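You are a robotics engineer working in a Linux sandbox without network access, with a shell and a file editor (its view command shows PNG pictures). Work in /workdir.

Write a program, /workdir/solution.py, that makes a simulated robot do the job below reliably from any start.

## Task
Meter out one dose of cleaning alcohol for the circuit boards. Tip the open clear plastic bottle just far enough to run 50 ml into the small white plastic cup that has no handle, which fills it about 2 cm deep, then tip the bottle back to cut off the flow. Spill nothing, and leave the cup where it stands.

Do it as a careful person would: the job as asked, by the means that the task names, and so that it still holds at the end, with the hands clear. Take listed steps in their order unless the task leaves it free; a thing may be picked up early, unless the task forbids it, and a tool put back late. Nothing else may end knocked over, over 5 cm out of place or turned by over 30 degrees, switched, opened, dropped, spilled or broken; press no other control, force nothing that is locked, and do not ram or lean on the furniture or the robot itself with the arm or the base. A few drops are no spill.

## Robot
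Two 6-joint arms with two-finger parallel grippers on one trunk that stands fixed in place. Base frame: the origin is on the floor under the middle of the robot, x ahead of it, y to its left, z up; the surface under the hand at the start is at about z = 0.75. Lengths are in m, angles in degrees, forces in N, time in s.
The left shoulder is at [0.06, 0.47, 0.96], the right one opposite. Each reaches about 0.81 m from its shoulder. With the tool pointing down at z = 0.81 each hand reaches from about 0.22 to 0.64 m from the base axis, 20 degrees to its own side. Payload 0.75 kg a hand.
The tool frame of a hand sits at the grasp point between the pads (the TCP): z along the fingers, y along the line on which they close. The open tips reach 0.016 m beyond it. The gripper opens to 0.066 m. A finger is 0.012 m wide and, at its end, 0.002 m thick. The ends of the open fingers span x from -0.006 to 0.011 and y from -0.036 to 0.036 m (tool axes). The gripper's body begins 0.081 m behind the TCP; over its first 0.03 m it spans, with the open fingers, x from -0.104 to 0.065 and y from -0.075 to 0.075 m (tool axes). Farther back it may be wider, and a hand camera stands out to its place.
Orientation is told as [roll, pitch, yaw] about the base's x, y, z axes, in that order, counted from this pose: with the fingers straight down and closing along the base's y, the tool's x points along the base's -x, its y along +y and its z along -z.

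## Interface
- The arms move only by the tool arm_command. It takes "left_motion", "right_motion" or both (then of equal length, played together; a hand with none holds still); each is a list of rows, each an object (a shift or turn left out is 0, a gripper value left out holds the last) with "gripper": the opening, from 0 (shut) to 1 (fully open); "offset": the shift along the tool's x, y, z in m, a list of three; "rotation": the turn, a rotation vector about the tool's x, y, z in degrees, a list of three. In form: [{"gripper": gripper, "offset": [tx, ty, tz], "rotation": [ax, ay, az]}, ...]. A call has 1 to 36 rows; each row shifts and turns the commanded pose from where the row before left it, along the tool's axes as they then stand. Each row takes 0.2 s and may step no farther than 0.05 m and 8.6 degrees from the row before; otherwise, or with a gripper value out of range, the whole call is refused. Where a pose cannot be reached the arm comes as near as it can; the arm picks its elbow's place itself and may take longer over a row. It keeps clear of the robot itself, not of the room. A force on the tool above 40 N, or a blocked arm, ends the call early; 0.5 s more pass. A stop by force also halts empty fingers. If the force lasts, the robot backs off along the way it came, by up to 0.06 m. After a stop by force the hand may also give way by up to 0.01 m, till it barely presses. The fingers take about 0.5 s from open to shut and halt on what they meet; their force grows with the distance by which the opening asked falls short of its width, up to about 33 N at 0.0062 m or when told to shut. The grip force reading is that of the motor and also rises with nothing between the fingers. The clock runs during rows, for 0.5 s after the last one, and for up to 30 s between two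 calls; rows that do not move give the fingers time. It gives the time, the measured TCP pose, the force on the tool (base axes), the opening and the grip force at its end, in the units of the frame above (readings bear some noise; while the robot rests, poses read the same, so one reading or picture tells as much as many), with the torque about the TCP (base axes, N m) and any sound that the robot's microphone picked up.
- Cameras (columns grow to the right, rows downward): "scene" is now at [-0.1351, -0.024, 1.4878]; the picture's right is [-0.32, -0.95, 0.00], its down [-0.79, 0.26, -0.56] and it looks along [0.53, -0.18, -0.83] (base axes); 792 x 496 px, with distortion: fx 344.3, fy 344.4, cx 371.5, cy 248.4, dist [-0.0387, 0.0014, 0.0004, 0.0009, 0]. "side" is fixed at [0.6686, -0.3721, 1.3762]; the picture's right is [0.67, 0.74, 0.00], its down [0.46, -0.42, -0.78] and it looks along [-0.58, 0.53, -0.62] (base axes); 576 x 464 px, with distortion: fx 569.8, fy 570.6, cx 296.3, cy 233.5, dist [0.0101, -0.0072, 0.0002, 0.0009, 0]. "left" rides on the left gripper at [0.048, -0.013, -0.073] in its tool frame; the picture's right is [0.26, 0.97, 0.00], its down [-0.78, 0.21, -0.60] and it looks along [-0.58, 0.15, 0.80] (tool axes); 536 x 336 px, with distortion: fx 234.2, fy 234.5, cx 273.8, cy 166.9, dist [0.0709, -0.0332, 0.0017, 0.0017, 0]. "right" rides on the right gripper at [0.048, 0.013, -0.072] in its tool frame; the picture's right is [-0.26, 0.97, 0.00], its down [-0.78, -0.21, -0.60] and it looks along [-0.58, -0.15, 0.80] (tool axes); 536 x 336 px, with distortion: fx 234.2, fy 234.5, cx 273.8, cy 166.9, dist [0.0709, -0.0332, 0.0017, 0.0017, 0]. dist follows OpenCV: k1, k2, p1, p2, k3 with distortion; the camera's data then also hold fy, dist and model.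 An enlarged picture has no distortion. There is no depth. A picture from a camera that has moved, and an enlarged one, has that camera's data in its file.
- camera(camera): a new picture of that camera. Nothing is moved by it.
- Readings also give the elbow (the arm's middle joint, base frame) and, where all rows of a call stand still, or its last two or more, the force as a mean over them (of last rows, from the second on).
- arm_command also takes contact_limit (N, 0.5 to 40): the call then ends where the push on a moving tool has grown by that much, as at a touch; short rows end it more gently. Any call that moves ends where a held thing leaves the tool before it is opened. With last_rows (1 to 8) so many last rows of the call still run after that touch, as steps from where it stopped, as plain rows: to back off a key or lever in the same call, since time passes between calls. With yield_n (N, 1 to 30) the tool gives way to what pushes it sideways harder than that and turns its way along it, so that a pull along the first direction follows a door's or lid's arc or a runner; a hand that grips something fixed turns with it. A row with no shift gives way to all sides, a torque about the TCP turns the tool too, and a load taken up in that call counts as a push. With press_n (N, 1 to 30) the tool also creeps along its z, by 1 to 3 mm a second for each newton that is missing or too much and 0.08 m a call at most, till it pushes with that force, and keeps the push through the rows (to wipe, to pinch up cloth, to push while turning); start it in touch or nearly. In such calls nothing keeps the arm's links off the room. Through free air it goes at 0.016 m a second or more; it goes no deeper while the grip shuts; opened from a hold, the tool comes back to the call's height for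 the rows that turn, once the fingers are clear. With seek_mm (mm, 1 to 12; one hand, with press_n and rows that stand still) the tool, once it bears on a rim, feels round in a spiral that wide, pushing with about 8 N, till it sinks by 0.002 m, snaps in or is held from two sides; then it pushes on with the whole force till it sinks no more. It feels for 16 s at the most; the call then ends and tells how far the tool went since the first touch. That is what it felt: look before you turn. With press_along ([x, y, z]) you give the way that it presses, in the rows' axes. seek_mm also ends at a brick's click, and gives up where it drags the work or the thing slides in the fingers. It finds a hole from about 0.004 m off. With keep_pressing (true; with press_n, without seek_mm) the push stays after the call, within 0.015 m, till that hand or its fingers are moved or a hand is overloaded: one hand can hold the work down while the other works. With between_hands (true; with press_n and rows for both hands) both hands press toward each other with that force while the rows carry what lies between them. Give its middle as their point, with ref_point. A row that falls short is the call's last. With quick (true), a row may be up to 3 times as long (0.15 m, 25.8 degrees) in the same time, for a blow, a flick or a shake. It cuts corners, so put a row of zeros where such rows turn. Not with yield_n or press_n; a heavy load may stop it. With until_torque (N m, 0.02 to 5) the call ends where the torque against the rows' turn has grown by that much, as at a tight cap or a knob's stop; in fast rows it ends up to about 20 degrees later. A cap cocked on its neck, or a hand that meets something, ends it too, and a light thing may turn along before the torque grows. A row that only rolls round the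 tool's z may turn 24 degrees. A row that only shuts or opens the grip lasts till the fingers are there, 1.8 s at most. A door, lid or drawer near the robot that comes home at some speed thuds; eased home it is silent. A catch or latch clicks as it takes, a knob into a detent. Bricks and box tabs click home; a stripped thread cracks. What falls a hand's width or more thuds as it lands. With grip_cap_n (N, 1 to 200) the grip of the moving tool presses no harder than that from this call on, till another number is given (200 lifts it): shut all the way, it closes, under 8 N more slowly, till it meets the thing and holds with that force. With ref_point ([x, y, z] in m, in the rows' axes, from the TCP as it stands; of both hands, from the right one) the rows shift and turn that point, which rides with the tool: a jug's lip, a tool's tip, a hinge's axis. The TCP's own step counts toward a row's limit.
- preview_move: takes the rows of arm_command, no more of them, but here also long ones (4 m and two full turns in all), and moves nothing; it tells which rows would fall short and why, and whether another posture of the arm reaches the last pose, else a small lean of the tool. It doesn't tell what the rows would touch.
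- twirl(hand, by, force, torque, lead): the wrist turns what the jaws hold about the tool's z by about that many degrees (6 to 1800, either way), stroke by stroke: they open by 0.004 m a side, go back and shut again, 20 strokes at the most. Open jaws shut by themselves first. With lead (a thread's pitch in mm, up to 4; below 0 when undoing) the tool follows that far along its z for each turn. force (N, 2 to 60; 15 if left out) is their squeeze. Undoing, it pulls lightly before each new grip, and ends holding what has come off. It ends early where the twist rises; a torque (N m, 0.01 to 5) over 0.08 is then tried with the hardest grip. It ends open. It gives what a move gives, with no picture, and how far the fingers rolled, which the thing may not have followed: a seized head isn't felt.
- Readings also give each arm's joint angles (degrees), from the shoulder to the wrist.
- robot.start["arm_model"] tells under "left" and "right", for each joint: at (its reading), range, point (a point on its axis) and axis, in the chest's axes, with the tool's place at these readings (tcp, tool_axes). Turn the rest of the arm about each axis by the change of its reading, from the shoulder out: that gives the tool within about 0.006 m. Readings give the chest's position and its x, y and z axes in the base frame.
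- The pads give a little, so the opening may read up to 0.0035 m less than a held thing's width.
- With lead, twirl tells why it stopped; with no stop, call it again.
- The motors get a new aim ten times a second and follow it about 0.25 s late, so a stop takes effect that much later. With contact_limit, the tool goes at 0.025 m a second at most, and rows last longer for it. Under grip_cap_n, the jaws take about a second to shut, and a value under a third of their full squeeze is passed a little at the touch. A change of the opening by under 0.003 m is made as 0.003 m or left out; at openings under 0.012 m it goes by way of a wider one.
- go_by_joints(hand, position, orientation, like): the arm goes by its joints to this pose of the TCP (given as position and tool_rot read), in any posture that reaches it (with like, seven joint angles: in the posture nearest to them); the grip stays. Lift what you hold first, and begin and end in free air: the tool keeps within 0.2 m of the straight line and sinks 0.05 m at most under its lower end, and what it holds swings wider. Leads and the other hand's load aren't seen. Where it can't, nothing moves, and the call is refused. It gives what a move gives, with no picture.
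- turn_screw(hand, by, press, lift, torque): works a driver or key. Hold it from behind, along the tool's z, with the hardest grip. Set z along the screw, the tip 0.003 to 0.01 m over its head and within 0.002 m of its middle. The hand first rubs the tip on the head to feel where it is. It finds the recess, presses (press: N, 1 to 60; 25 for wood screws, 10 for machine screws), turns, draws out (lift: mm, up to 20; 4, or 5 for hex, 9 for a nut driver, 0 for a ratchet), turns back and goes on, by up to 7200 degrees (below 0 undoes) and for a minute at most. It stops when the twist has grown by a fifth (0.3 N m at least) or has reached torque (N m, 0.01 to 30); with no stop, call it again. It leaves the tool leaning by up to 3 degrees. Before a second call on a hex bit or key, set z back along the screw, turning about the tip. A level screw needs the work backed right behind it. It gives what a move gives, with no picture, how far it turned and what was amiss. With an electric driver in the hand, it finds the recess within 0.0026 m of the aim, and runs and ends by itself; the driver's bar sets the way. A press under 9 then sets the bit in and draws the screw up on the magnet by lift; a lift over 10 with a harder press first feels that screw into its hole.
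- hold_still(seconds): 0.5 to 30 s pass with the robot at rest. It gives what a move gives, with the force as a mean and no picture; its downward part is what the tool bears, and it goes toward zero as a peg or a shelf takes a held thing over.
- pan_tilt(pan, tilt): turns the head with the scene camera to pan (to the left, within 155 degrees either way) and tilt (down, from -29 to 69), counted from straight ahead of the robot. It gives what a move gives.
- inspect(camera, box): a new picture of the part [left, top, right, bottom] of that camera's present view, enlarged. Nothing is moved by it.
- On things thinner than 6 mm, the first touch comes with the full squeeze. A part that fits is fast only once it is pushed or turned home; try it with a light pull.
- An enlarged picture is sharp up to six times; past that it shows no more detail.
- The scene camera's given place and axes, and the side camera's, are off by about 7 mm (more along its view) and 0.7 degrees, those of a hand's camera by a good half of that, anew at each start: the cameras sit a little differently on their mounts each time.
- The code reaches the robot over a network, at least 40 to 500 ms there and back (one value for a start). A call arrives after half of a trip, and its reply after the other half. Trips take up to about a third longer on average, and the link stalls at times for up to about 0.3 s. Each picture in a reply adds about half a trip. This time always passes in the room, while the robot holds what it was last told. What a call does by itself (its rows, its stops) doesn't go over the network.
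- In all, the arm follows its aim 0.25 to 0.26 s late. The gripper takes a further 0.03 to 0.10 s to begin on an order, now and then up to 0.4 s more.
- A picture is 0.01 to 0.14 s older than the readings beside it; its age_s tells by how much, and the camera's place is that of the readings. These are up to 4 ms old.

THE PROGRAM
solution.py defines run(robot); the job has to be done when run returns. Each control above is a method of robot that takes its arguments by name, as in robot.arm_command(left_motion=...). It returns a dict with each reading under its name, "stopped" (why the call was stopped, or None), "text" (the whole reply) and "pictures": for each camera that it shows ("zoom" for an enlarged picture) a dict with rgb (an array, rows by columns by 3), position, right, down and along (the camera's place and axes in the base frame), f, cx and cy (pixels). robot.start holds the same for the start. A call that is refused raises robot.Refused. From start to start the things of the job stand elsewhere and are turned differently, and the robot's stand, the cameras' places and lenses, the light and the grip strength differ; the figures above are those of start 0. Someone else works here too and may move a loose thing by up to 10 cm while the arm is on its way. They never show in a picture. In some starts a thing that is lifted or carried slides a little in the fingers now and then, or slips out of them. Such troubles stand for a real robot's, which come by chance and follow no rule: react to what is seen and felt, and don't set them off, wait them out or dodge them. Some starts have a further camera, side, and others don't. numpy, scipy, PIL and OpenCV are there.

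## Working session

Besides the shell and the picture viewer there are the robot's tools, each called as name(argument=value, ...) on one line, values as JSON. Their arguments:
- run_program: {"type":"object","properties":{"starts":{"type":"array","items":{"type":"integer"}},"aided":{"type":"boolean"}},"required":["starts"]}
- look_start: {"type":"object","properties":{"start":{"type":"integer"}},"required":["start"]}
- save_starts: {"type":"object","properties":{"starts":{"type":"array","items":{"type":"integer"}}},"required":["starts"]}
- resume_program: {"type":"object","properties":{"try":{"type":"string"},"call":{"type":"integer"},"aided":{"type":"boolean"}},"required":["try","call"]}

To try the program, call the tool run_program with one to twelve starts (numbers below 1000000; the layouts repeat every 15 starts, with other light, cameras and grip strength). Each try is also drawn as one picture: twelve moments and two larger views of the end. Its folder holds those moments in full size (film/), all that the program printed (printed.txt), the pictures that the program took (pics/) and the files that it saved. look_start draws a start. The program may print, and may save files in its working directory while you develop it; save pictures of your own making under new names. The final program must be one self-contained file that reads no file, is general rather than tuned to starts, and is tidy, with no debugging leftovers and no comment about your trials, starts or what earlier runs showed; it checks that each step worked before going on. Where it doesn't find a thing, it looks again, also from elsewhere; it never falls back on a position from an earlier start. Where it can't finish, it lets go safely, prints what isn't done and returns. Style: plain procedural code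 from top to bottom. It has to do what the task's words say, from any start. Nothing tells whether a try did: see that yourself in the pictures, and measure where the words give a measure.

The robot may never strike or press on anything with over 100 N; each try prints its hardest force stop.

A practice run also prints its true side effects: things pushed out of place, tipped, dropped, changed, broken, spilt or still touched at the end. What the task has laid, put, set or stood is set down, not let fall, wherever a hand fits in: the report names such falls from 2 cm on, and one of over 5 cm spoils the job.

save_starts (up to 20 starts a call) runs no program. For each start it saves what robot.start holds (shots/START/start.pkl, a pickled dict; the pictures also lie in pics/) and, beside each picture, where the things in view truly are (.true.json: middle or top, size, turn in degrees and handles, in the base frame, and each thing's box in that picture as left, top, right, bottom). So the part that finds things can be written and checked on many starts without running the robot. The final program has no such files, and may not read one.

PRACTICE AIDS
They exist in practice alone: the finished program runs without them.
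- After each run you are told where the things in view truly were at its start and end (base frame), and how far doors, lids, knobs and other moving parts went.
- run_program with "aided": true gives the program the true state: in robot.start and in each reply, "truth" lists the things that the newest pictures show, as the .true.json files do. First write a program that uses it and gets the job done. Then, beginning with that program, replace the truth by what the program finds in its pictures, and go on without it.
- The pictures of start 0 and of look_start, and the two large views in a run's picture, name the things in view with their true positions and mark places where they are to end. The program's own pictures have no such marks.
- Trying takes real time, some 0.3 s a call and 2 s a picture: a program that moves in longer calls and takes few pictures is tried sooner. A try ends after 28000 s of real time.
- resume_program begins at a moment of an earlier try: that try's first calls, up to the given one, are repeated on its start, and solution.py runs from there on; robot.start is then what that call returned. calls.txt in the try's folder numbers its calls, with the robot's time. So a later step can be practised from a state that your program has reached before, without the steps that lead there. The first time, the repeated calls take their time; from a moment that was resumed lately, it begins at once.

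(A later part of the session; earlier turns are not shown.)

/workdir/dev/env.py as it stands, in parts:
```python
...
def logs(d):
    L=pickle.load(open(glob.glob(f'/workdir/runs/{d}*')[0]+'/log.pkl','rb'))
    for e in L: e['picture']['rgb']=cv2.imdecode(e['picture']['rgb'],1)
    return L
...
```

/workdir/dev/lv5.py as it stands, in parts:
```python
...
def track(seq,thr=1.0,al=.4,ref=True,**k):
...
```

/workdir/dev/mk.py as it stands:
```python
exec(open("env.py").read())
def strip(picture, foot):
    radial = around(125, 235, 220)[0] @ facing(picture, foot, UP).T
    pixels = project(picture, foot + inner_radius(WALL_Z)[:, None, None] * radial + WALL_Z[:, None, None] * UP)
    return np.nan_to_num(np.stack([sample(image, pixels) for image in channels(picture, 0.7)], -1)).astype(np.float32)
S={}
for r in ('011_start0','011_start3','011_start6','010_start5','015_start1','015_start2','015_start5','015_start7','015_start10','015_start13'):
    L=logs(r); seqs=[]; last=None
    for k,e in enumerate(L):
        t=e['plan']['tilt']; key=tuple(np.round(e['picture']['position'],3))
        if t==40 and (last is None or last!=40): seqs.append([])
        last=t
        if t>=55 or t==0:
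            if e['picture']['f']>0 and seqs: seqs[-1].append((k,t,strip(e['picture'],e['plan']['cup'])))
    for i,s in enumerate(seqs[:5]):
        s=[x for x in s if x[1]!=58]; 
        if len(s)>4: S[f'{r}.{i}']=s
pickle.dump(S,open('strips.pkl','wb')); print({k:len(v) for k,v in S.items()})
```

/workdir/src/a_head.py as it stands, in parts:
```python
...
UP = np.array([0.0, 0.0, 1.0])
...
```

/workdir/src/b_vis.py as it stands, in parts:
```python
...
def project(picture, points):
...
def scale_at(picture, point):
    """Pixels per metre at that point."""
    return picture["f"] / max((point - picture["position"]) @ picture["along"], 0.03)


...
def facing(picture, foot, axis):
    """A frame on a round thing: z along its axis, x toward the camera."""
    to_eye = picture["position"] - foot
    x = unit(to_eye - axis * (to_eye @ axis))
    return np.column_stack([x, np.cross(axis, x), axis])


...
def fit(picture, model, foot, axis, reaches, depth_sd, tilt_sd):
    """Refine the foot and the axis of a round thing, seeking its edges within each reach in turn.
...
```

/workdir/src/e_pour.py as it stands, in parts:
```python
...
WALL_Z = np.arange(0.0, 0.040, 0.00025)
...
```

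```bash
cd /workdir/src; cat b_vis.py; cat d_steps.py
```

```text
# ---------------------------------------------------------------- pictures

# What is expected across an edge: the inner side is bluer, lighter, darker, or just different.
BLUER, LIGHTER, DARKER, DIFFERENT = range(4)


def project(picture, points):
    d = points - picture["position"]
    depth = np.maximum(d @ picture["along"], 1e-3)
    x, y = d @ picture["right"] / depth, d @ picture["down"] / depth
    if "dist" in picture:
        k1, k2, p1, p2, k3 = picture["dist"]
        r2 = np.minimum(x * x + y * y, 2.2)
        k = 1 + r2 * (k1 + r2 * (k2 + r2 * k3))
        x, y = (x * k + 2 * p1 * x * y + p2 * (r2 + 2 * x * x),
                y * k + p1 * (r2 + 2 * y * y) + 2 * p2 * x * y)
    return np.stack([picture["cx"] + picture["f"] * x,
                     picture["cy"] + picture.get("fy", picture["f"]) * y], -1)


def scale_at(picture, point):
    """Pixels per metre at that point."""
    return picture["f"] / max((point - picture["position"]) @ picture["along"], 0.03)


def take(bot, camera):
    return bot["robot"].camera(camera=camera)["pictures"][camera]


def enlarge(bot, camera, whole, centre, radius):
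    """A new, enlarged picture of what lies within radius of centre in the view `whole`."""
    height, width = whole["rgb"].shape[:2]
    half = min(radius * scale_at(whole, centre), height / 2 - 1)
    u, v = np.clip(project(whole, centre), half, [width - 1 - half, height - 1 - half])
    box = [int(u - half), int(v - half), int(u + half), int(v + half)]
    return bot["robot"].inspect(camera=camera, box=box)["pictures"]["zoom"]


def camera_axes(picture):
    return np.column_stack([picture["right"], picture["down"], picture["along"]])


def channels(picture, blur):
    """Lightness and blueness, both logarithmic so that exposure and colour cast drop out."""
    rgb = cv2.GaussianBlur(picture["rgb"].astype(np.float32), (0, 0), blur) + 6
    return np.log(rgb.mean(2)), np.log(rgb[..., 2] / rgb[..., 0])


def sample(image, pixels):
    return map_coordinates(image, [pixels[..., 1], pixels[..., 0]], order=1, cval=np.nan)


def contrast(images, pixels, normals, kinds, gap):
    """How well each of these places shows an edge of its kind."""
    light, blue = (sample(im, pixels - gap * normals) - sample(im, pixels + gap * normals)
                   for im in images)
    both = np.hypot(light, blue)
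    return np.nan_to_num(np.select([kinds == BLUER, kinds == LIGHTER, kinds == DARKER],
                                   [np.minimum(both, 2 * blue), light, -light], both))


def edge_points(points, tangents, outward, kind):
    """Rows of ten numbers: a point on an edge, the edge's direction, the way out, its kind."""
    parts = [np.broadcast_to(part, points.shape) for part in (points, tangents, outward)]
    return np.column_stack(parts + [np.full(len(points), kind)])


def around(first, last, count):
    """Radial and tangential directions at even angles about the z axis."""
    a = np.radians(np.linspace(first, last, count))
    return np.c_[np.cos(a), np.sin(a), 0 * a], np.c_[-np.sin(a), np.cos(a), 0 * a]


def arc(radius, z, first, last, count, out, kind):
    radial, tangent = around(first, last, count)
    return edge_points(radius * radial + z * UP, tangent, out[0] * radial + out[1] * UP, kind)


def flanks(low, high, angle, count, kind):
    """Both outlines of a cone between two (radius, height) pairs."""
    sides = []
    for radial in around(-angle, angle, 2)[0]:
        a, b = (r * radial + z * UP for r, z in (low, high))
        sides.append(edge_points(np.linspace(a, b, count), b - a, radial, kind))
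    return np.vstack(sides)


def cup_edges(eye):
    """The cup's edges as seen from eye, which lies in the x-z plane of the cup's own frame."""
    slope = (CUP_RIM_R - CUP_FOOT_R) / CUP_H
    side = np.degrees(np.arccos(np.clip((CUP_FOOT_R + slope * eye[2]) / eye[0], -0.95, 0.95)))
    low, high = ((CUP_FOOT_R + slope * z, z) for z in (0.005, 0.046))
    return np.vstack([arc(CUP_RIM_R, CUP_H, side + 5, 355 - side, 60, (1, 0), BLUER),
                      arc(CUP_FOOT_R, 0, 8 - side, side - 8, 22, (1, 0), BLUER),
                      flanks(low, high, side, 10, BLUER),
                      arc(CUP_MOUTH_R, CUP_H, -45, 45, 22, (-1, 0), LIGHTER)])


def bottle_edges(eye):
    """The same for the bottle: stripe, label, mouth and neck ring."""
    side = np.degrees(np.arccos(min(BOTTLE_R / eye[0], 0.95)))
    low, high = STRIPE_Z
    radial, tangent = around(-105, 105, 22)
    ring = RING_R * radial + RING_Z * UP
    across = unit(np.cross(tangent, eye - ring))
    return np.vstack([arc(BOTTLE_R, low, 8 - side, side - 8, 28, (0, -1), BLUER),
                      arc(BOTTLE_R, high, 8 - side, side - 8, 28, (0, 1), BLUER),
                      arc(BOTTLE_R, LABEL_Z, 10 - side, side - 10, 12, (0, -1), DIFFERENT),
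                      flanks((BOTTLE_R, LABEL_Z + 0.003), (BOTTLE_R, low - 0.002), side, 12, DIFFERENT),
                      flanks((BOTTLE_R, low + 0.001), (BOTTLE_R, high - 0.001), side, 4, BLUER),
                      arc(MOUTH_R, BOTTLE_H, -150, 150, 14, (1, 1), DIFFERENT),
                      edge_points(ring + RING_TUBE * across, tangent, across, BLUER),
                      edge_points(ring - RING_TUBE * across, tangent, -across, BLUER)])


def finger_edges():
    """The outline of both open fingertips in the tool frame."""
    corners = np.array([[0.0106, 0.0314, 0.0124], [0.0001, 0.0320, 0.0137],
                        [-0.0094, 0.0339, -0.020], [0.0152, 0.0462, -0.015]])
    edges = []
    for mirror in ([1, 1, 1], [1, -1, 1]):
        for a, b, count, out in ((0, 1, 6, [0, -0.5, 1]), (1, 2, 12, [-1, 0, 0]), (0, 3, 12, [1, 0.5, 0])):
            first, last = corners[a] * mirror, corners[b] * mirror
            points = np.linspace(first, last, count + 2)[1:-1]
            edges.append(edge_points(points, last - first, np.multiply(out, mirror), DARKER))
    return np.vstack(edges)


def lay(picture, edges, origin, axes):
    """Put edges into a picture: their points, pixels, outward normals and kinds."""
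    points = origin + edges[:, :3] @ axes.T
    pixels = project(picture, points)
    along, out = (project(picture, points + 1e-4 * edges[:, k:k + 3] @ axes.T) - pixels for k in (3, 6))
    normals = unit(along[:, ::-1] * [1, -1] + 1e-12)
    normals *= np.sign((out * normals).sum(1, keepdims=True))
    return points, pixels, normals, edges[:, 9]


def facing(picture, foot, axis):
    """A frame on a round thing: z along its axis, x toward the camera."""
    to_eye = picture["position"] - foot
    x = unit(to_eye - axis * (to_eye @ axis))
    return np.column_stack([x, np.cross(axis, x), axis])


def lay_round(picture, model, foot, axis):
    axes = facing(picture, foot, axis)
    return lay(picture, model((picture["position"] - foot) @ axes), foot, axes)


def grid(*spans):
    """All points of a grid; each span is (half width, step)."""
    ticks = [np.arange(-round(half / step), round(half / step) + 1) * step for half, step in spans]
    return np.stack(np.meshgrid(*ticks, indexing="ij"), -1).reshape(-1, len(spans))


def shift_scores(picture, images, laid, shifts, gap, most=0.25):
    """How well laid edges match the picture when moved by each of these shifts."""
    points, _, normals, kinds = laid
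    pixels = project(picture, points + shifts[:, None])
    return np.clip(contrast(images, pixels, normals, kinds, gap), -0.8 * most, most).mean(1)


def snap(images, pixels, normals, kinds, reach):
    """The distance along each normal to the best edge within reach, and whether there is one."""
    steps = np.arange(-reach, reach + 0.01, 0.5)
    score = contrast(images, pixels[:, None] + steps[:, None] * normals[:, None],
                     normals[:, None], kinds[:, None], 1.0)
    best = np.argmax((score * (1 - 0.4 * (steps / reach) ** 2))[:, 1:-1], 1) + 1
    a, b, c = (score[np.arange(len(best)), best + k] for k in (-1, 0, 1))
    fine = np.clip(0.5 * (a - c) / np.minimum(a - 2 * b + c, -1e-6), -1, 1)
    return steps[best] + 0.5 * fine, (b > 0.05) & (b >= a) & (b >= c)


def fit(picture, model, foot, axis, reaches, depth_sd, tilt_sd):
    """Refine the foot and the axis of a round thing, seeking its edges within each reach in turn.

    Also returns the share of the edges in view that the picture bears out.
    """
    images, first_foot, first_axis = channels(picture, 1.0), foot, axis
    sight = unit(foot - picture["position"])
    for reach in reaches:
        reach = max(2.5, reach * scale_at(picture, foot))
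        points, pixels, normals, kinds = lay_round(picture, model, foot, axis)
        offsets, found = snap(images, pixels, normals, kinds, reach)
        across, middle = facing(picture, foot, axis)[:, :2], points.mean(0)

        def moved(x, things):
            return (things - middle) @ turn_by(across @ x[3:]).T + middle + x[:3] / 1000

        def misfit(x):
            miss = ((project(picture, moved(x, points)) - pixels) * normals).sum(1) - offsets
            miss = miss[found] / max(0.7, reach / 5)
            shift = moved(x, foot) - first_foot
            return np.r_[np.sign(miss) * np.sqrt(np.log1p(miss ** 2)), shift / 0.03, shift @ sight / depth_sd,
                         (turn_by(across @ x[3:]) @ axis - first_axis) / np.radians(tilt_sd)]

        x = least_squares(misfit, np.zeros(5), max_nfev=15).x
        foot, axis = moved(x, foot), turn_by(across @ x[3:]) @ axis
    _, pixels, normals, kinds = lay_round(picture, model, foot, axis)
    offsets, found = snap(images, pixels, normals, kinds, 4.0)
    in_view = np.isfinite(sample(images[0], pixels)).sum()
    return foot, axis, (found & (np.abs(offsets) < 1.6)).sum() / max(in_view, len(pixels) / 2)


def locate(picture, model, foot, axis, span, depth, tilt_sd):
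    """Seek a round thing up to span across the view and depth along it from where it is expected."""
    scale = scale_at(picture, foot + 0.05 * axis)
    sight = unit(foot + 0.05 * axis - picture["position"])
    across = unit(np.cross(picture["down"], sight))
    steps = grid((span, 0.003), (span, 0.003), (depth, 0.05 * picture["f"] / scale))
    shifts = steps @ [across, np.cross(sight, across), sight]
    scores = shift_scores(picture, channels(picture, max(1.0, 0.001 * scale)),
                          lay_round(picture, model, foot, axis), shifts, max(1.5, 0.0018 * scale))
    return fit(picture, model, foot + shifts[np.argmax(scores)], axis,
               (0.005, 0.003, 0.002, 0.001), max(depth, 0.002), tilt_sd)


def table_candidates(picture, model, count):
    """The places on the table where the picture looks most like the thing, best first."""
    images, shifts = channels(picture, 0.9), grid((0.048, 0.004), (0.048, 0.004), (0, 1))
    feet, scores = [], []
    for tile in grid((0.2, 0.1), (0.4, 0.1), (0, 1)) + [0.4, 0, TABLE]:
        feet.append(tile + shifts)
        scores.append(shift_scores(picture, images, lay_round(picture, model, tile, UP), shifts, 1.2))
    feet, scores, best = np.vstack(feet), np.concatenate(scores), []
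    for _ in range(count):
        best.append(feet[np.argmax(scores)])
        scores[np.linalg.norm(feet - best[-1], axis=1) < 0.04] = -1
    return best


def camera_mount(start, hand, second):
    """A hand camera's stated and true place and its axes in the tool frame.

    The true place follows from where the open fingers show in two pictures.
    """
    first, (position, axes) = start["pictures"][hand], pose_of(start, hand)
    stated, turn = (first["position"] - position) @ axes, axes.T @ camera_axes(first)
    in_tool = dict(zip(("right", "down", "along"), turn.T), position=stated)

    def best(shifts, blur, gap):
        total = 0
        for picture in (dict(first, **in_tool), dict(second, **in_tool)):
            laid = lay(picture, finger_edges(), np.zeros(3), np.eye(3))
            total += shift_scores(picture, channels(picture, blur), laid, shifts, gap, 0.7)
        return shifts[np.argmax(total)]

    rough = best(grid(*[(0.011, 0.001)] * 3), 1.0, 2.0)
    return {"stated": stated, "true": stated - best(rough + grid(*[(0.002, 0.0004)] * 3), 0.8, 1.2), "axes": turn}


def take_by_hand(bot, hand):
    """A hand camera's picture, given its true place; it also brings the hand's reading up to date."""
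    picture, mount = take(bot, hand), bot["mount"][hand]
    axes = turn_by(turn_of(camera_axes(picture) @ mount["axes"].T))
    position = picture["position"] - axes @ mount["stated"]
    bot["read"][hand] = (position, axes)
    return dict(picture, position=position + axes @ mount["true"])


# ---------------------------------------------------------------- finding

def on_table(bot, camera, whole, model, guess, span):
    """The foot of the thing if an enlarged picture shows it standing near guess, else None."""
    picture = enlarge(bot, camera, whole, guess + 0.05 * UP, 0.085 + span)
    foot, _, share = locate(picture, model, guess, UP, span, 0.0 if camera == "scene" else 0.024, 3.0)
    if share < SURE:
        return None
    sight = foot - picture["position"]
    return foot + sight * (TABLE - foot[2]) / sight[2]


def search(bot, camera, whole, model, tries):
    for guess in table_candidates(whole, model, tries):
        foot = on_table(bot, camera, whole, model, guess, 0.012)
        if foot is not None:
            return foot
    return None


def find_things(bot):
    """The feet of the bottle and the cup: by the head's camera, failing that by the hands'."""
    models, found = {"bottle": bottle_edges, "cup": cup_edges}, {"bottle": None, "cup": None}
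    for camera, pan in (("scene", 0), ("scene", -20), ("right", 0), ("left", 0), ("scene", 20)):
        if camera == "scene":
            bot["robot"].pan_tilt(pan=pan, tilt=56)
        else:
            swing_to(bot, camera, (np.array([0.28, 0.12 * SIDE[camera], TABLE + 0.3]), aim(0, 100)))
        whole = take(bot, camera)
        for name, model in models.items():
            if found[name] is None:
                found[name] = search(bot, camera, whole, model, 4)
        if camera != "scene":
            swing_to(bot, camera, park_pose(camera))
        missing = [name for name, foot in found.items() if foot is None]
        if not missing:
            return found["bottle"], found["cup"]
    raise Trouble("no standing " + " and no ".join(missing) + " can be seen")


def check_places(bot, plan):
    """Raise if the head's camera sees the cup or the bottle elsewhere than the plan has them."""
    whole = take(bot, "scene")
    for name, model in (("cup", cup_edges), ("bottle", bottle_edges)):
        foot = on_table(bot, "scene", whole, model, plan[name], 0.012)
        if foot is None:
            foot = search(bot, "scene", whole, model, 2)
        if foot is not None and np.linalg.norm(foot - plan[name]) > 0.02:
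            raise Trouble(f"the {name} has been moved")


def see_bottle(bot, hand, foot, axis, span, tilt_sd):
    """The bottle's foot and axis by a hand's own camera, in the frame of that hand's readings."""
    for more in (0.0, 0.015):
        picture = take_by_hand(bot, hand)
        seen_foot, seen_axis, share = locate(picture, bottle_edges, foot, axis, span + more, span + more, tilt_sd)
        if share > SURE:
            return seen_foot, seen_axis
    raise Trouble("the bottle is not where it was")


def holds_bottle(bot, hand):
    return 0.044 < bot["gap"][hand] < 0.061


def see_grip(bot, hand, held):
    """How the bottle sits in the hand now: its foot and axis in the tool frame.

    Between the pads it can slide along its axis and pivot about the line on which they close.
    """
    if not holds_bottle(bot, hand):
        raise Trouble("the bottle is not in the hand")
    for _ in range(2):
        picture, (position, axes) = take_by_hand(bot, hand), bot["read"][hand]
        reaches = (0.003, 0.002, 0.001)
        fits = [fit(picture, bottle_edges, position + axes @ held[0], axes @ held[1], reaches, 0.01, 5.0)]
        if fits[0][2] < SURE + 0.2:
            images, guesses = channels(picture, 2.0), []
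            for pivot in range(-24, 25, 4):
                foot, axis = (axes @ ry(pivot) @ part for part in level_grip())
                shifts = grid((0.044, 0.002), (0.012, 0.003)) @ [axis, np.cross(axis, axes[:, 1])]
                laid = lay_round(picture, bottle_edges, position + foot, axis)
                scores = shift_scores(picture, images, laid, shifts, 3.5)
                guesses.append((scores.max(), position + foot + shifts[np.argmax(scores)], axis))
            for _, foot, axis in sorted(guesses, key=lambda guess: -guess[0])[:7]:
                fits.append(fit(picture, bottle_edges, foot, axis, reaches, 0.01, 5.0))
        foot, axis, share = max(fits, key=lambda found: found[2])
        if share > SURE:
            return (foot - position) @ axes, axis @ axes
    raise Trouble("the bottle can't be made out in the hand")


# ---------------------------------------------------------------- handling the bottle

def grip_for(plan, held, foot, axis):
    return hold_pose(held, foot, turn_onto(UP, axis) @ rz(plan["azimuth"]))


def close_in(bot, plan):
    """Bring the open fingers round the bottle in steps, looking after each."""
    hand = plan["hand"]
    swing_to(bot, hand, hover_pose(plan["bottle"], plan["azimuth"]))
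    check_places(bot, plan)
    foot, axis = see_bottle(bot, hand, plan["bottle"], UP, 0.036, 3.0)
    if np.linalg.norm(foot - plan["bottle"]) > 0.05:
        raise Trouble("the bottle has been moved")
    plan["stage"] = "near"
    for standoff, slack, span in ((STANDOFF, 0.008, 0.03), (0.06, 0.005, 0.012), (0.035, 0.0025, 0.009),
                                  (0.015, 0.0025, 0.006), (0.0, 0.0035, 0.006)):
        for _ in range(5):
            steer(bot, hand, backed_off(grip_for(plan, level_grip(), foot, axis), standoff),
                  *((0.02, 4.0) if standoff == STANDOFF else (0.007, 1.5)))
            foot, axis = see_bottle(bot, hand, foot, axis, span, 3.0)
            position, axes = bot["read"][hand]
            miss = (backed_off(grip_for(plan, level_grip(), foot, axis), standoff)[0] - position) @ axes
            if abs(miss[1]) < slack and np.linalg.norm(miss) < slack + 0.004:
                break
        else:
            raise Trouble("the fingers could not be lined up with the bottle")
    plan["home"] = (foot, axis)
    bot.setdefault("origin", plan["bottle"])


def pick_up(bot, plan):
    hand = plan["hand"]
    plan["stage"], plan["held"] = "holding", level_grip()
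    play(bot, hand, [bot["goal"][hand]] * 2, gripper=0.0, grip_cap_n=GRIP_FORCE)
    plan["held"] = see_grip(bot, hand, plan["held"])
    position, axes = bot["read"][hand]
    plan["home"] = (position + axes @ plan["held"][0], axes @ plan["held"][1])
    move(bot, hand, backed_off(bot["goal"][hand], 0, CARRY + 0.01), 0.012)
    plan["held"] = see_grip(bot, hand, plan["held"])
    foot = bot["read"][hand][0] + bot["read"][hand][1] @ plan["held"][0]
    if foot[2] < plan["home"][0][2] + CARRY - 0.035:
        raise Trouble("the bottle did not come up with the hand")


def put_back(bot, plan):
    """Carry the upright bottle back, lower it till the table bears it, and let go."""
    hand, (foot, axis) = plan["hand"], plan["home"]
    if holds_bottle(bot, hand):
        above = grip_for(plan, plan["held"], foot + CARRY * UP, axis)
        if bot["read"][hand][0][2] > above[0][2] - 0.05:
            move(bot, hand, above, 0.02, 4.0)
        try:
            plan["held"] = see_grip(bot, hand, plan["held"])
        except Trouble as trouble:
            print(f"Setting the bottle down as it was last seen in the hand: {trouble}.")
        steer(bot, hand, grip_for(plan, plan["held"], foot + 0.025 * UP, axis), 0.012)
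        steer(bot, hand, grip_for(plan, plan["held"], foot + 0.008 * UP, axis), 0.005)
        down = grip_for(plan, plan["held"], foot, axis)[0][2]
        for _ in range(4):
            height = bot["read"][hand][0][2]
            move(bot, hand, backed_off(bot["goal"][hand], 0, -np.clip(height - down + 0.003, 0.003, 0.012)), 0.003)
            if bot["read"][hand][0][2] < down + 0.001 or height - bot["read"][hand][0][2] < 0.001:
                break
    play(bot, hand, [bot["goal"][hand]] * 2, gripper=1.0)
    plan["stage"] = "near"


def withdraw(bot, plan):
    """Draw the open hand straight back from the bottle, then up."""
    hand = plan["hand"]
    position, axes = bot["goal"][hand]
    away = np.clip(STANDOFF - (plan["bottle"] - position)[:2] @ unit(axes[:2, 2]), 0.0, STANDOFF)
    poses = line((position, axes), backed_off((position, axes), away), 0.012, 2.0)
    play(bot, hand, poses + line(poses[-1], hover_pose(plan["bottle"], plan["azimuth"]), 0.025, 5.0))
    plan["stage"] = "clear"
```

```bash
cd /workdir/src; cat c_plan.py; cat y_empty.py; cat ../dev/lv.sh ../dev/lg.py ../dev/u1.py; ls ../runs; nproc
```

```text
# ---------------------------------------------------------------- planning

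# Balls (x, y, z, radius in the tool frame) that cover a hand with its fingers and camera.
HAND_BALLS = np.array([[0, 0.036, 0, 0.016], [0, -0.036, 0, 0.016],
                       [0.003, 0.046, -0.045, 0.024], [0.003, -0.046, -0.045, 0.024],
                       [0, 0.045, -0.097, 0.033], [0, -0.045, -0.097, 0.033],
                       [-0.076, 0, -0.098, 0.035], [0.042, 0, -0.092, 0.025],
                       [0, 0, -0.145, 0.04], [0, 0, -0.2, 0.045]])
# Balls (height, radius) along the bottle, and the front edge and top of the robot's own deck.
BOTTLE_BALLS = np.array([[0.018, 0.031], [0.05, 0.03], [0.08, 0.03], [0.112, 0.017], [0.13, 0.014]])
DECK_X, DECK_Z = 0.18, 0.82
# A hand's camera in the tool frame (its y goes with the hand's side).
CAMERA_AT = np.array([0.048, -0.013, -0.072])
# A plan with this much room everywhere is as good as any; with less than the least it is not used.
AMPLE_ROOM, LEAST_ROOM = 0.03, 0.002
# The arms keep this much farther from each other.
ARM_GAP = 0.03


def level_grip():
    """The bottle's foot and axis in the tool frame when it is gripped as intended."""
    axis = aim(0, GRIP_PITCH)[2]
    return GRIP_POINT - GRIP_Z * axis, axis


def hold_pose(held, foot, axes):
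    """The tool pose that gives a bottle, which sits in the hand as `held`, this foot and these axes."""
    tool = axes @ aim(0, GRIP_PITCH) @ turn_onto(held[1], level_grip()[1])
    return foot - tool @ held[0], tool


def backed_off(pose, distance, rise=0.0):
    return pose[0] - distance * pose[1][:, 2] + rise * UP, pose[1]


def hover_pose(bottle, azimuth):
    """Above and behind the bottle, with the bottle in the hand camera's view."""
    return bottle + rz(azimuth) @ [-0.12, 0, 0.2], aim(azimuth, 60)


def lip_place(plan, tilt):
    """Where the lip belongs at that tilt: high enough for the foot, and short of the cup's middle."""
    foot_room = np.interp(tilt, [0, 45, 70], [CARRY, 0.05, 0.03])
    height = foot_room + BOTTLE_H * np.cos(np.radians(tilt)) + (BOTTLE_R - MOUTH_R) * np.sin(np.radians(tilt))
    short = np.interp(tilt, [0, 45, 60], [0.085, 0.03, 0.012])
    return plan["cup"] + max(height, CUP_H + 0.024) * UP - short * rz(plan["toward"])[:, 0]


def tipped(plan, tilt):
    """The foot and the axes of the bottle when it is tipped that far toward the cup."""
    axes = rz(plan["toward"]) @ ry(tilt)
    return lip_place(plan, tilt) - axes @ [MOUTH_R, 0, BOTTLE_H], axes @ rz(-plan["twist"])


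def bottle_balls(foot, axis):
    return np.c_[foot + BOTTLE_BALLS[:, :1] * axis, BOTTLE_BALLS[:, 1]]


def arm_room(arm, pose, plan):
    """Balls that cover the arm in this pose, and the room it has in its joints and to what is around."""
    joints, spare = joints_for(arm, pose)
    roll, flex, spin = joints[3:]
    elbow, wrist, _ = links(arm, joints)
    centres = np.vstack([pose[0] + HAND_BALLS[:, :3] @ pose[1].T, np.linspace(wrist, elbow, 7)[1:],
                         np.linspace(elbow, arm["shoulder"], 6)[1:3]])
    radii = np.r_[HAND_BALLS[:, 3], [0.042] * 8]
    x, y, z = centres.T
    # Small things may lie beyond the bottle and the cup, and tall ones well away from them.
    far, left, _ = np.maximum(plan["bottle"], plan["cup"])
    right = min(plan["bottle"][1], plan["cup"][1])
    ground = TABLE + np.maximum.reduce([np.interp(x - far, [0.02, 0.05, 0.13, 0.2], [0.008, 0.03, 0.04, 0.11]),
                                        np.interp(np.maximum(y - left, right - y), [0.2, 0.28], [0, 0.17])])
    deck = np.hypot(np.maximum(x - DECK_X, 0), np.maximum(z - DECK_Z, 0))
    cup = np.hypot(np.maximum(np.hypot(x - plan["cup"][0], y - plan["cup"][1]) - CUP_RIM_R, 0),
                   np.maximum(z - TABLE - CUP_H, 0))
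    post = np.hypot(*(centres - arm["shoulder"])[:, :2].T)[:len(HAND_BALLS)].min() - 0.15
    degrees = min(172 - abs(roll), flex - 8, 124 - flex, 172 - abs(spin))
    room = min(spare - plan["spare"], degrees / 400, post, (np.minimum.reduce([z - ground, deck, cup]) - radii).min())
    return np.c_[centres, radii], room


def ball_gap(some, others):
    distances = np.linalg.norm(some[:, None, :3] - others[None, :, :3], axis=2)
    return (distances - some[:, None, 3] - others[None, :, 3]).min()


def sight_gap(eye, targets, balls):
    """How far the lines from the eye to the targets pass clear of the balls."""
    rays = targets - eye
    share = np.clip((balls[:, :3] - eye) @ rays.T / (rays ** 2).sum(1), 0, 1)
    nearest = eye + share[..., None] * rays
    return (np.linalg.norm(nearest - balls[:, None, :3], axis=2) - balls[:, None, 3]).min()


def path_room(arm, poses, plan, other=None):
    """The least room along poses, also to the balls of the other arm; none if the wrist would flip over."""
    joints = np.array([joints_for(arm, pose)[0] for pose in poses])
    if np.abs(np.diff(joints, axis=0)).max(initial=0) > 70:
        return -1.0
    rooms = [arm_room(arm, pose, plan) for pose in poses]
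    return min(room if other is None else min(room, ball_gap(balls, other) - ARM_GAP) for balls, room in rooms)


def tipping_room(arm, plan, held, tilts=range(0, 101, 10)):
    return path_room(arm, [hold_pose(held, *tipped(plan, tilt)) for tilt in tilts], plan)


def carry_room(arm, places, azimuth, end, other):
    lifted = hold_pose(level_grip(), places["bottle"] + CARRY * UP, rz(azimuth))
    return path_room(arm, [lifted] + line(lifted, end, 0.04, 10), places, other)


def parked_balls(arms, hand, places):
    return arm_room(arms[hand], park_pose(hand), places)[0]


def grasp_options(arms, hand, places):
    """(room, azimuth) of the sides from which this hand can take the bottle, best first."""
    options, parked = [], parked_balls(arms, OTHER[hand], places)
    for azimuth in range(-170, 180, 10):
        hover = hover_pose(places["bottle"], azimuth)
        grip = hold_pose(level_grip(), places["bottle"], rz(azimuth))
        way = [hover] + line(hover, backed_off(grip, STANDOFF), 0.04, 10) + [grip, backed_off(grip, 0, CARRY)]
        options.append((path_room(arms[hand], way, places, parked), azimuth))
    return sorted((option for option in options if option[0] > LEAST_ROOM), reverse=True)


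def pour_options(arm, places):
    """(room, plan) of the ways in which this arm can tip the bottle over the cup, best first."""
    options = []
    for toward in range(-180, 180, 15):
        for twist in range(-60, 61, 15):
            plan = dict(places, toward=toward, twist=twist, spare=2 * places["spare"])
            foot = tipped(plan, 75)[0]
            room = min(foot[0] - BOTTLE_R - DECK_X, max(places["bottle"][0], places["cup"][0]) + 0.08 - foot[0])
            if room > LEAST_ROOM and tipping_room(arm, plan, level_grip(), [100]) > LEAST_ROOM:
                options.append((min(room, tipping_room(arm, plan, level_grip())), plan))
    return sorted((option for option in options if option[0] > LEAST_ROOM), key=lambda option: -option[0])


def watch_centre(plan):
    return plan["cup"] + (CUP_H + 0.008) * UP - 0.022 * rz(plan["toward"])[:, 0]


def best_watch(arms, hand, plan):
    """(merit, pose) of the best place for the other hand's camera to see the lip and the cup's inner wall."""
    watcher, bodies, plan = OTHER[hand], {}, dict(plan, spare=0.0)
    for tilt in (0, 30, 60, 80, 98):
        foot, axes = tipped(plan, tilt)
        bodies[tilt] = (arm_room(arms[hand], hold_pose(level_grip(), foot, axes), plan)[0],
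                        bottle_balls(foot, axes[:, 2]))
    everything = np.vstack([balls for pair in bodies.values() for balls in pair])
    lens, options = CAMERA_AT * [1, SIDE[watcher], 1], []
    for azimuth in range(-180, 180, 15):
        wall = plan["cup"] + 0.03 * around(azimuth - 35, azimuth + 35, 3)[0] + 0.02 * UP
        for slope, distance, lean in ((50, 0.27, 20), (50, 0.27, 38), (47, 0.33, 16), (43, 0.39, 14)):
            axes = aim(azimuth, slope + lean)
            eye = watch_centre(plan) - distance * axes @ unit(ry(-lean)[:, 2] - [0, lens[1] / 0.096, 0])
            pose = (eye - axes @ lens, axes)
            if joints_for(arms[watcher], pose)[1] < LEAST_ROOM:
                continue
            room = path_room(arms[watcher], [pose], plan, everything)
            sight = min([sight_gap(eye, wall, np.vstack(bodies[tilt])) for tilt in (80, 98)]
                        + [sight_gap(eye, bodies[tilt][1][3:, :3], bodies[tilt][0]) - 0.02 for tilt in (60, 80, 98)])
            if room > LEAST_ROOM and sight > -0.01:
                options.append((min(room, AMPLE_ROOM) + min(sight, 0.012) - 0.05 * distance, pose))
    for merit, pose in sorted(options, key=lambda option: -option[0])[:4]:
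        way = sweep(arms[watcher], park_pose(watcher), pose, 10.0)
        if path_room(arms[watcher], way, plan, np.vstack(bodies[0])) > LEAST_ROOM:
            return merit, pose
    return -np.inf, None


def plan_pour(arms, places):
    """Choose the hand, the side it grips from, the way it pours, and where the other hand watches from."""
    best, best_merit = None, -np.inf
    for hand in ("right", "left"):
        grasps, parked = grasp_options(arms, hand, places)[:6], parked_balls(arms, OTHER[hand], places)
        for pour_room, plan in pour_options(arms[hand], places)[:30] if grasps else []:
            watch_merit, watch = best_watch(arms, hand, plan)
            ready = hold_pose(level_grip(), *tipped(plan, 0))
            for grasp_room, azimuth in grasps:
                merit = watch_merit + 1.5 * min(pour_room, AMPLE_ROOM) + min(grasp_room, AMPLE_ROOM)
                if merit <= best_merit:
                    break
                if carry_room(arms[hand], places, azimuth, ready, parked) > LEAST_ROOM:
                    best, best_merit = dict(plan, hand=hand, azimuth=azimuth, watch=watch), merit
    return best


def plan_carry(arms, places, target):
    """Choose the hand and the side from which it can take the bottle and stand it at target."""
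    best, best_room = None, LEAST_ROOM
    for hand in OTHER:
        there = {azimuth: room for room, azimuth in grasp_options(arms, hand, dict(places, bottle=target))}
        for room, azimuth in grasp_options(arms, hand, places):
            end = hold_pose(level_grip(), target + CARRY * UP, rz(azimuth))
            room = min(room, there.get(azimuth, 0.0),
                       carry_room(arms[hand], places, azimuth, end, parked_balls(arms, OTHER[hand], places)))
            if room > best_room:
                best, best_room = dict(places, hand=hand, azimuth=azimuth, target=target), room
    return best


def plan_relay(arms, places, picture):
    """Plan to stand the bottle on a bare spot, near where it is, from which it can be poured."""
    images, options = channels(picture, 1.0), []
    for spot in grid((0.06, 0.03), (0.18, 0.03), (0, 1)) + [0.36, 0, TABLE]:
        patch = project(picture, spot + grid((0.045, 0.005), (0.045, 0.005), (0, 1)))
        clutter = sum(np.ptp(sample(image, patch)) for image in images)
        if np.linalg.norm(spot - places["cup"]) > 0.16 and np.linalg.norm(spot - places["bottle"]) > 0.08:
            options.append((np.linalg.norm(spot - places["bottle"]) + 0.2 * clutter, spot))
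    for _, spot in sorted(options, key=lambda option: option[0])[:12]:
        plan = plan_carry(arms, places, spot)
        if plan and plan_pour(arms, dict(places, bottle=spot, spare=1.3 * places["spare"])):
            return plan
    return None

ARM = b"\x80\x04\x95%\x01\x00\x00\x00\x00\x00\x00}\x94(\x8c\x08shoulder\x94\x8c\x16numpy._core.multiarray\x94\x8c\x0c_reconstruct\x94\x93\x94\x8c\x05numpy\x94\x8c\x07ndarray\x94\x93\x94K\x00\x85\x94C\x01b\x94\x87\x94R\x94(K\x01K\x03\x85\x94h\x05\x8c\x05dtype\x94\x93\x94\x8c\x02f8\x94\x89\x88\x87\x94R\x94(K\x03\x8c\x01<\x94NNNJ\xff\xff\xff\xffJ\xff\xff\xff\xffK\x00t\x94b\x89C\x18\x96\x90\x0fz6\xab\xae?P\xfc\x18s\xd7\x12\xde?}\xd0\xb3Y\xf5\xb9\xee?\x94t\x94b\x8c\x05upper\x94h\x02\x8c\x06scalar\x94\x93\x94h\x11C\x082R\x87\xbd\xca\x93\xd3?\x94\x86\x94R\x94\x8c\x04fore\x94h\x18h\x11C\x08\x9d\xfd\x03t:2\xd3?\x94\x86\x94R\x94\x8c\x04hand\x94h\x18h\x11C\x08\x06\xaf\x87j\xbc\x93\xc9?\x94\x86\x94R\x94\x8c\x05raise\x94h\x18h\x11C\x08'\xbaS\xb9\xd3\xb0S@\x94\x86\x94R\x94u."

def run(robot):
    start = robot.start
    st = robot.hold_still(seconds=0.5)
    bot = {"robot": robot, "mount": {}, "gap": {},
           "read": {hand: pose_of(st, hand) for hand in OTHER},
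           "goal": {hand: pose_of(st, hand) for hand in OTHER}}
    r = robot.camera(camera="scene")
    cup = [t for t in r["truth"] if t["name"] == "weighing cup"][0]
    print(cup)
    c = np.array([cup["centre"][0], cup["centre"][1], TABLE])
    hand = "left"
    R = aim(-60, 90)
    rim = c + (CUP_H - 0.010) * UP + 0.036 * R[:, 1]
    play(bot, hand, line(bot["goal"][hand], (rim + 0.08 * UP, R), 0.02, 4), gripper=0.7)
    steer(bot, hand, (rim + 0.04 * UP, R))
    steer(bot, hand, (rim, R))
    play(bot, hand, [bot["goal"][hand]] * 2, gripper=0.0, grip_cap_n=20)
    move(bot, hand, (rim + 0.16 * UP, R), 0.01)
    import pickle
    arm = pickle.loads(ARM)
    last = bot["goal"][hand]
    j = joints_for(arm, last)[0]
    poses = []
    for k in np.linspace(0, 1, 70)[1:]:
        pose = links(arm, j + k * (np.array([-60, 25, j[2] + 25, 125, 80, j[5]]) - j))[2]
        poses += line(last, pose, 0.03, 6)
        last = pose
    play(bot, hand, poses)
    print(bot["read"][hand][1][:, 2])
    robot.hold_still(seconds=6)
    print([t for t in robot.camera(camera=hand)["truth"] if t["name"] == "weighing cup"])
#!/bin/sh
# brief level log
awk '/LEVEL/{printf "%s:%s/%s ", $3,$5,$7; next} /plan|TEXT/{print "\n" substr($0,1,150)}' /workdir/runs/$1/log.txt; echo
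exec(open("env.py").read())
L=logs(sys.argv[1]); ims=[]
for k in map(int,sys.argv[2].split(',')):
    e=L[k]; c=e['picture']; foot,axes=tipped(e['plan'],e['plan']['tilt'])
    if len(sys.argv)>3:
        f,a,s=locate(c,bottle_edges,foot,axes[:,2],0.03,0.024,3.0); im=show(c,bottle_edges,f,a)
        if sys.argv[3]=='cup': im=show(c,cup_edges,e['plan']['cup'],UP)
    else: im=bright(c['rgb'])
    ims.append(label(im,'%d tilt %.1f t %.1f'%(k,e['plan']['tilt'],e['time'])))
tile(ims,3,'/tmp/m.png')
exec(open("env.py").read())
def unwrap(c,foot,z,ang,blur=0.7):
    F=facing(c,foot,UP); r=CUP_FLOOR_R+(z-CUP_FLOOR_Z)*(CUP_MOUTH_R-CUP_FLOOR_R)/(CUP_H-CUP_FLOOR_Z)
    a=np.radians(ang); X=np.stack([r[:,None]*np.cos(a),r[:,None]*np.sin(a),z[:,None]+0*a],-1)
    uv=project(c,foot+X@F.T); rgb=cv2.GaussianBlur(c['rgb'].astype(np.float32),(0,0),blur); return np.stack([sample(rgb[...,k],uv) for k in range(3)],-1)
if __name__=='__main__':
  L=logs(sys.argv[1]); ims=[]
  for k in map(int,sys.argv[2].split(',')):
    e=L[k]; c=e['picture']; z=np.arange(0.040,-0.003,-0.0002); U=np.nan_to_num(unwrap(c,e['plan']['cup'],z,np.linspace(110,250,330)))
    lo,hi=np.percentile(U[:,50:-50],[1,99]); im=np.ascontiguousarray(np.clip((U[...,::-1]-lo)/(hi-lo)*230+15,0,255).astype(np.uint8))
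    for h in (0,0.01,0.02,0.03): y=int(round((0.040-h)/0.0002)); cv2.line(im,(0,y),(10,y),(0,255,0),1)
    ims.append(label(im,'%d %.1f t%.1f %d-%d'%(k,e['plan']['tilt'],e['time'],lo,hi)))
  tile(ims,5,'/tmp/m.png')
002_start0
003_start0
004_start0
005_start0
006_start21
006_start22
006_start23
006_start24
006_start25
006_start26
006_start27
006_start28
007_start0
008_start0
009_start0
009_start1
010_start0
010_start1
010_start5
011_start0
011_start10
011_start3
011_start6
011_start7
012_start0
013_start0
014_start5
015_start1
015_start10
015_start13
015_start2
015_start5
015_start7
2
```

```bash
cd /workdir/dev; sed -i "s#L=pickle.load(open(glob.glob(f'/workdir/runs/{d}\*')\[0\]+'/log.pkl','rb'))#L=pickle.load(open(f'/workdir/runs/{d}/log.pkl','rb'))#" env.py; grep -n "pickle.load" env.py; python mk.py; cat > lv6.py <<'E'
exec(open("lv5.py").read().split("if __name__")[0])
def peaks(E):
    Em=np.where((WALL_Z>0.005)&(WALL_Z<0.036),E,0)
    p=find_peaks(E,height=max(0.9,0.6*Em.max()))[0]; p=[j for j in p if 0.005<WALL_Z[j]<0.036]
    return (WALL_Z[p[-1]]*1000,E[p[-1]]) if len(p) else (0,Em.max())
for name,seq in S.items():
    E=track(seq,ref=False)
    print(name,' '.join('%.1f:%.1f(%.1f)'%((t,)+peaks(e)) for (k,t,w),e in zip(seq,E) if t>80 or k==seq[-1][0] or peaks(e)[0]>0 or k==seq[0][0]))
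L=logs('015_start1'); print(L[10]['picture']['rgb'].shape,L[10]['picture']['f'])
E
python lv6.py
```

```text
9:    L=pickle.load(open(f'/workdir/runs/{d}/log.pkl','rb'))
{'011_start0.0': 30, '011_start3.0': 30, '011_start6.0': 30, '010_start5.0': 30, '015_start1.0': 31, '015_start2.0': 28, '015_start5.0': 32, '015_start5.1': 31, '015_start7.0': 31, '015_start10.0': 30, '015_start13.0': 20, '015_start13.1': 9, '015_start13.2': 12, '015_start13.3': 15, '015_start13.4': 18}
011_start0.0 62.0:0.0(0.7) 81.0:0.0(0.6) 82.0:0.0(0.6) 83.0:0.0(0.7) 84.0:0.0(0.6) 85.0:0.0(0.6) 86.0:0.0(0.6) 87.0:0.0(0.6) 88.0:0.0(0.8) 89.0:5.8(1.0) 90.0:7.0(1.0) 91.0:10.5(1.1) 92.0:13.5(1.0) 93.0:16.0(0.9) 94.0:18.2(1.2) 95.0:20.0(0.9) 96.0:22.5(1.4) 97.0:24.2(1.1) 97.0:24.5(1.3) 97.0:24.5(1.3) 97.0:25.8(1.0) 80.0:27.8(2.1) 80.0:27.8(2.6) 0.0:28.0(2.8)
011_start3.0 62.0:0.0(0.7) 81.0:0.0(0.7) 82.0:0.0(0.8) 83.0:0.0(0.6) 84.0:0.0(0.7) 85.0:0.0(0.7) 86.0:0.0(0.7) 87.0:0.0(0.7) 88.0:0.0(0.7) 89.0:0.0(0.7) 90.0:6.2(2.0) 91.0:8.2(2.1) 92.0:12.0(2.0) 93.0:13.2(2.4) 94.0:16.0(2.6) 95.0:17.0(2.7) 96.0:19.5(2.6) 97.0:22.8(2.9) 97.0:23.8(3.2) 97.0:23.5(2.8) 97.0:23.5(1.8) 80.0:26.2(6.6) 80.0:26.2(6.2) 0.0:26.2(7.8)
011_start6.0 62.0:0.0(0.8) 81.0:0.0(0.7) 82.0:0.0(0.7) 83.0:0.0(0.7) 84.0:0.0(0.7) 85.0:0.0(0.7) 86.0:0.0(0.7) 87.0:0.0(0.7) 88.0:0.0(2.2) 89.0:6.5(1.8) 90.0:9.0(1.9) 91.0:11.5(1.7) 92.0:14.2(1.9) 93.0:16.8(2.3) 94.0:19.8(2.0) 95.0:22.5(3.2) 96.0:23.8(2.3) 97.0:25.5(2.1) 97.0:26.2(2.1) 97.0:26.8(2.2) 97.0:27.5(2.5) 80.0:29.5(6.5) 80.0:29.8(6.4) 0.0:29.5(6.4)
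010_start5.0 62.0:0.0(0.7) 81.0:0.0(0.7) 82.0:0.0(0.7) 83.0:0.0(0.7) 84.0:0.0(0.7) 85.0:0.0(0.7) 86.0:0.0(0.6) 87.0:0.0(0.7) 88.0:0.0(0.6) 89.0:0.0(0.6) 90.0:6.5(2.3) 91.0:8.5(2.9) 92.0:10.0(1.9) 93.0:12.8(2.0) 94.0:16.2(2.2) 95.0:17.5(2.2) 96.0:20.5(1.1) 97.0:22.0(1.3) 97.0:21.2(1.5) 97.0:0.0(0.9) 97.0:22.0(1.5) 80.0:25.0(1.7) 80.0:25.0(1.6) 0.0:24.5(2.2)
015_start1.0 60.0:0.0(0.6) 81.0:0.0(0.7) 82.0:0.0(0.6) 83.0:0.0(0.7) 84.0:0.0(0.7) 85.0:0.0(0.7) 86.0:0.0(0.6) 87.0:0.0(0.7) 88.0:0.0(0.6) 89.0:0.0(0.6) 90.0:5.2(1.2) 91.0:8.0(1.5) 92.0:10.5(1.5) 93.0:12.2(1.7) 93.8:14.0(1.5) 94.5:16.2(1.5) 94.9:18.5(1.5) 95.2:20.0(1.1) 80.2:21.2(2.4) 80.2:21.2(1.8)
015_start2.0 60.0:0.0(0.7) 81.0:0.0(0.9) 82.0:0.0(0.8) 83.0:0.0(0.8) 84.0:0.0(0.7) 85.0:0.0(0.7) 86.0:0.0(0.8) 87.0:0.0(0.6) 88.0:5.5(1.7) 89.0:9.5(1.3) 90.0:12.0(2.0) 90.9:14.8(2.4) 91.5:16.5(1.8) 91.8:18.8(1.7) 92.1:19.5(2.2) 77.1:22.0(5.3) 77.1:22.0(5.6)
015_start5.0 60.0:0.0(0.7) 81.0:0.0(0.7) 82.0:0.0(0.6) 83.0:0.0(0.6) 84.0:0.0(0.7) 85.0:0.0(0.7) 86.0:0.0(0.7) 87.0:0.0(0.7) 88.0:0.0(0.6) 89.0:0.0(0.6) 90.0:0.0(0.7) 91.0:5.8(2.6) 92.0:8.0(2.2) 93.0:11.0(1.9) 94.0:12.5(2.7) 94.8:15.5(1.9) 95.3:17.0(1.5) 95.5:18.5(2.2) 95.8:19.5(2.0) 80.8:20.8(1.6) 80.8:20.2(1.8)
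015_start5.1 60.0:21.2(1.1) 62.0:20.8(1.0) 64.0:20.8(1.0) 66.0:20.8(1.0) 68.0:21.8(1.0) 70.0:20.8(1.1) 72.0:21.8(0.9) 74.0:21.0(1.1) 76.0:21.2(1.1) 78.0:21.5(1.2) 79.0:21.5(1.0) 80.0:21.8(1.2) 81.0:21.5(1.5) 82.0:21.5(1.3) 83.0:21.2(1.5) 84.0:21.2(1.5) 85.0:21.5(1.2) 86.0:21.8(1.1) 87.0:21.2(1.2) 88.0:21.2(1.2) 89.0:21.0(1.1) 90.0:21.5(1.2) 91.0:21.2(1.1) 92.0:20.8(1.2) 93.0:21.5(1.1) 94.0:21.2(1.3) 95.0:21.5(1.4) 96.0:21.8(1.3) 97.0:21.5(1.3) 82.0:22.0(1.2) 82.0:21.8(1.1)
015_start7.0 60.0:0.0(0.6) 81.0:0.0(0.6) 82.0:0.0(0.6) 83.0:0.0(0.6) 84.0:0.0(0.6) 85.0:0.0(0.6) 86.0:0.0(0.7) 87.0:0.0(0.6) 88.0:0.0(0.6) 89.0:0.0(0.7) 90.0:0.0(0.9) 91.0:6.0(1.4) 92.0:10.0(1.4) 93.0:12.2(1.9) 93.8:14.5(1.5) 94.4:17.2(1.0) 94.7:18.8(1.7) 95.0:19.5(1.6) 80.0:21.0(2.8) 80.0:21.0(2.6)
015_start10.0 60.0:0.0(0.6) 81.0:0.0(0.7) 82.0:0.0(0.6) 83.0:0.0(0.7) 84.0:0.0(0.6) 85.0:0.0(0.6) 86.0:0.0(0.6) 87.0:0.0(0.6) 88.0:0.0(0.6) 89.0:0.0(0.9) 90.0:8.8(1.0) 91.0:10.8(1.6) 92.0:13.8(1.7) 92.7:16.0(1.8) 93.1:17.2(1.7) 93.4:18.8(1.4) 93.6:20.0(1.8) 78.6:22.0(3.4) 78.6:22.0(3.3)
015_start13.0 60.0:0.0(0.7) 81.0:0.0(0.7) 82.0:0.0(0.8) 83.0:0.0(0.7) 84.0:0.0(0.7) 85.0:0.0(0.7) 86.0:0.0(0.7) 71.0:0.0(0.6)
015_start13.1 60.0:0.0(0.7) 55.0:0.0(0.7)
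015_start13.2 60.0:0.0(0.6) 61.6:0.0(0.7)
015_start13.3 60.0:0.0(0.7) 80.9:0.0(0.7) 65.9:0.0(0.7)
015_start13.4 60.0:0.0(0.8) 80.6:0.0(0.7) 81.2:0.0(0.6) 82.1:0.0(0.8) 83.1:0.0(0.8) 68.1:0.0(0.8)
(332, 536, 3) 644.7
```

```bash
cd /workdir/dev; cat > c1.py <<'E'
exec(open("env.py").read())
for r in ('011_start0','015_start1','015_start2','015_start5','015_start7','015_start10','015_start13'):
    L=logs(r); out=[]
    for e in L[:45]:
        if e['plan']['tilt']<60: continue
        c=e['picture']; cup=e['plan']['cup']
        f,a,s=fit(c,cup_edges,cup,UP,(0.002,0.001),0.002,1.0)
        far=-facing(c,cup,UP)[:,0]*0.03
        d=(project(c,f+far+0.02*a)-project(c,cup+far+0.02*UP))/scale_at(c,cup)*1000
        out.append(np.r_[d,s])
    out=np.array(out); print(r,out.mean(0),out.std(0),np.abs(out).max(0),out[:,2].min())
E
python c1.py
```

```text
011_start0 [-0.209 -0.006  0.844] [0.05  0.052 0.036] [0.307 0.107 0.916] 0.7592592592592593
015_start1 [-0.115 -0.235  0.88 ] [0.111 0.127 0.038] [0.311 0.483 0.953] 0.8148148148148148
015_start2 [0.09  0.092 0.898] [0.16  0.125 0.038] [0.365 0.281 0.982] 0.8454545454545455
015_start5 [-0.04  -0.347  0.791] [0.146 0.104 0.038] [0.28  0.567 0.864] 0.7090909090909091
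015_start7 [ 0.023 -0.183  0.921] [0.108 0.085 0.03 ] [0.19  0.384 0.991] 0.8782608695652174
015_start10 [-0.079  0.002  0.889] [0.104 0.147 0.046] [0.253 0.292 0.983] 0.8278688524590164
015_start13 [-0.037 -0.158  0.804] [0.125 0.086 0.035] [0.213 0.348 0.868] 0.7391304347826086
```

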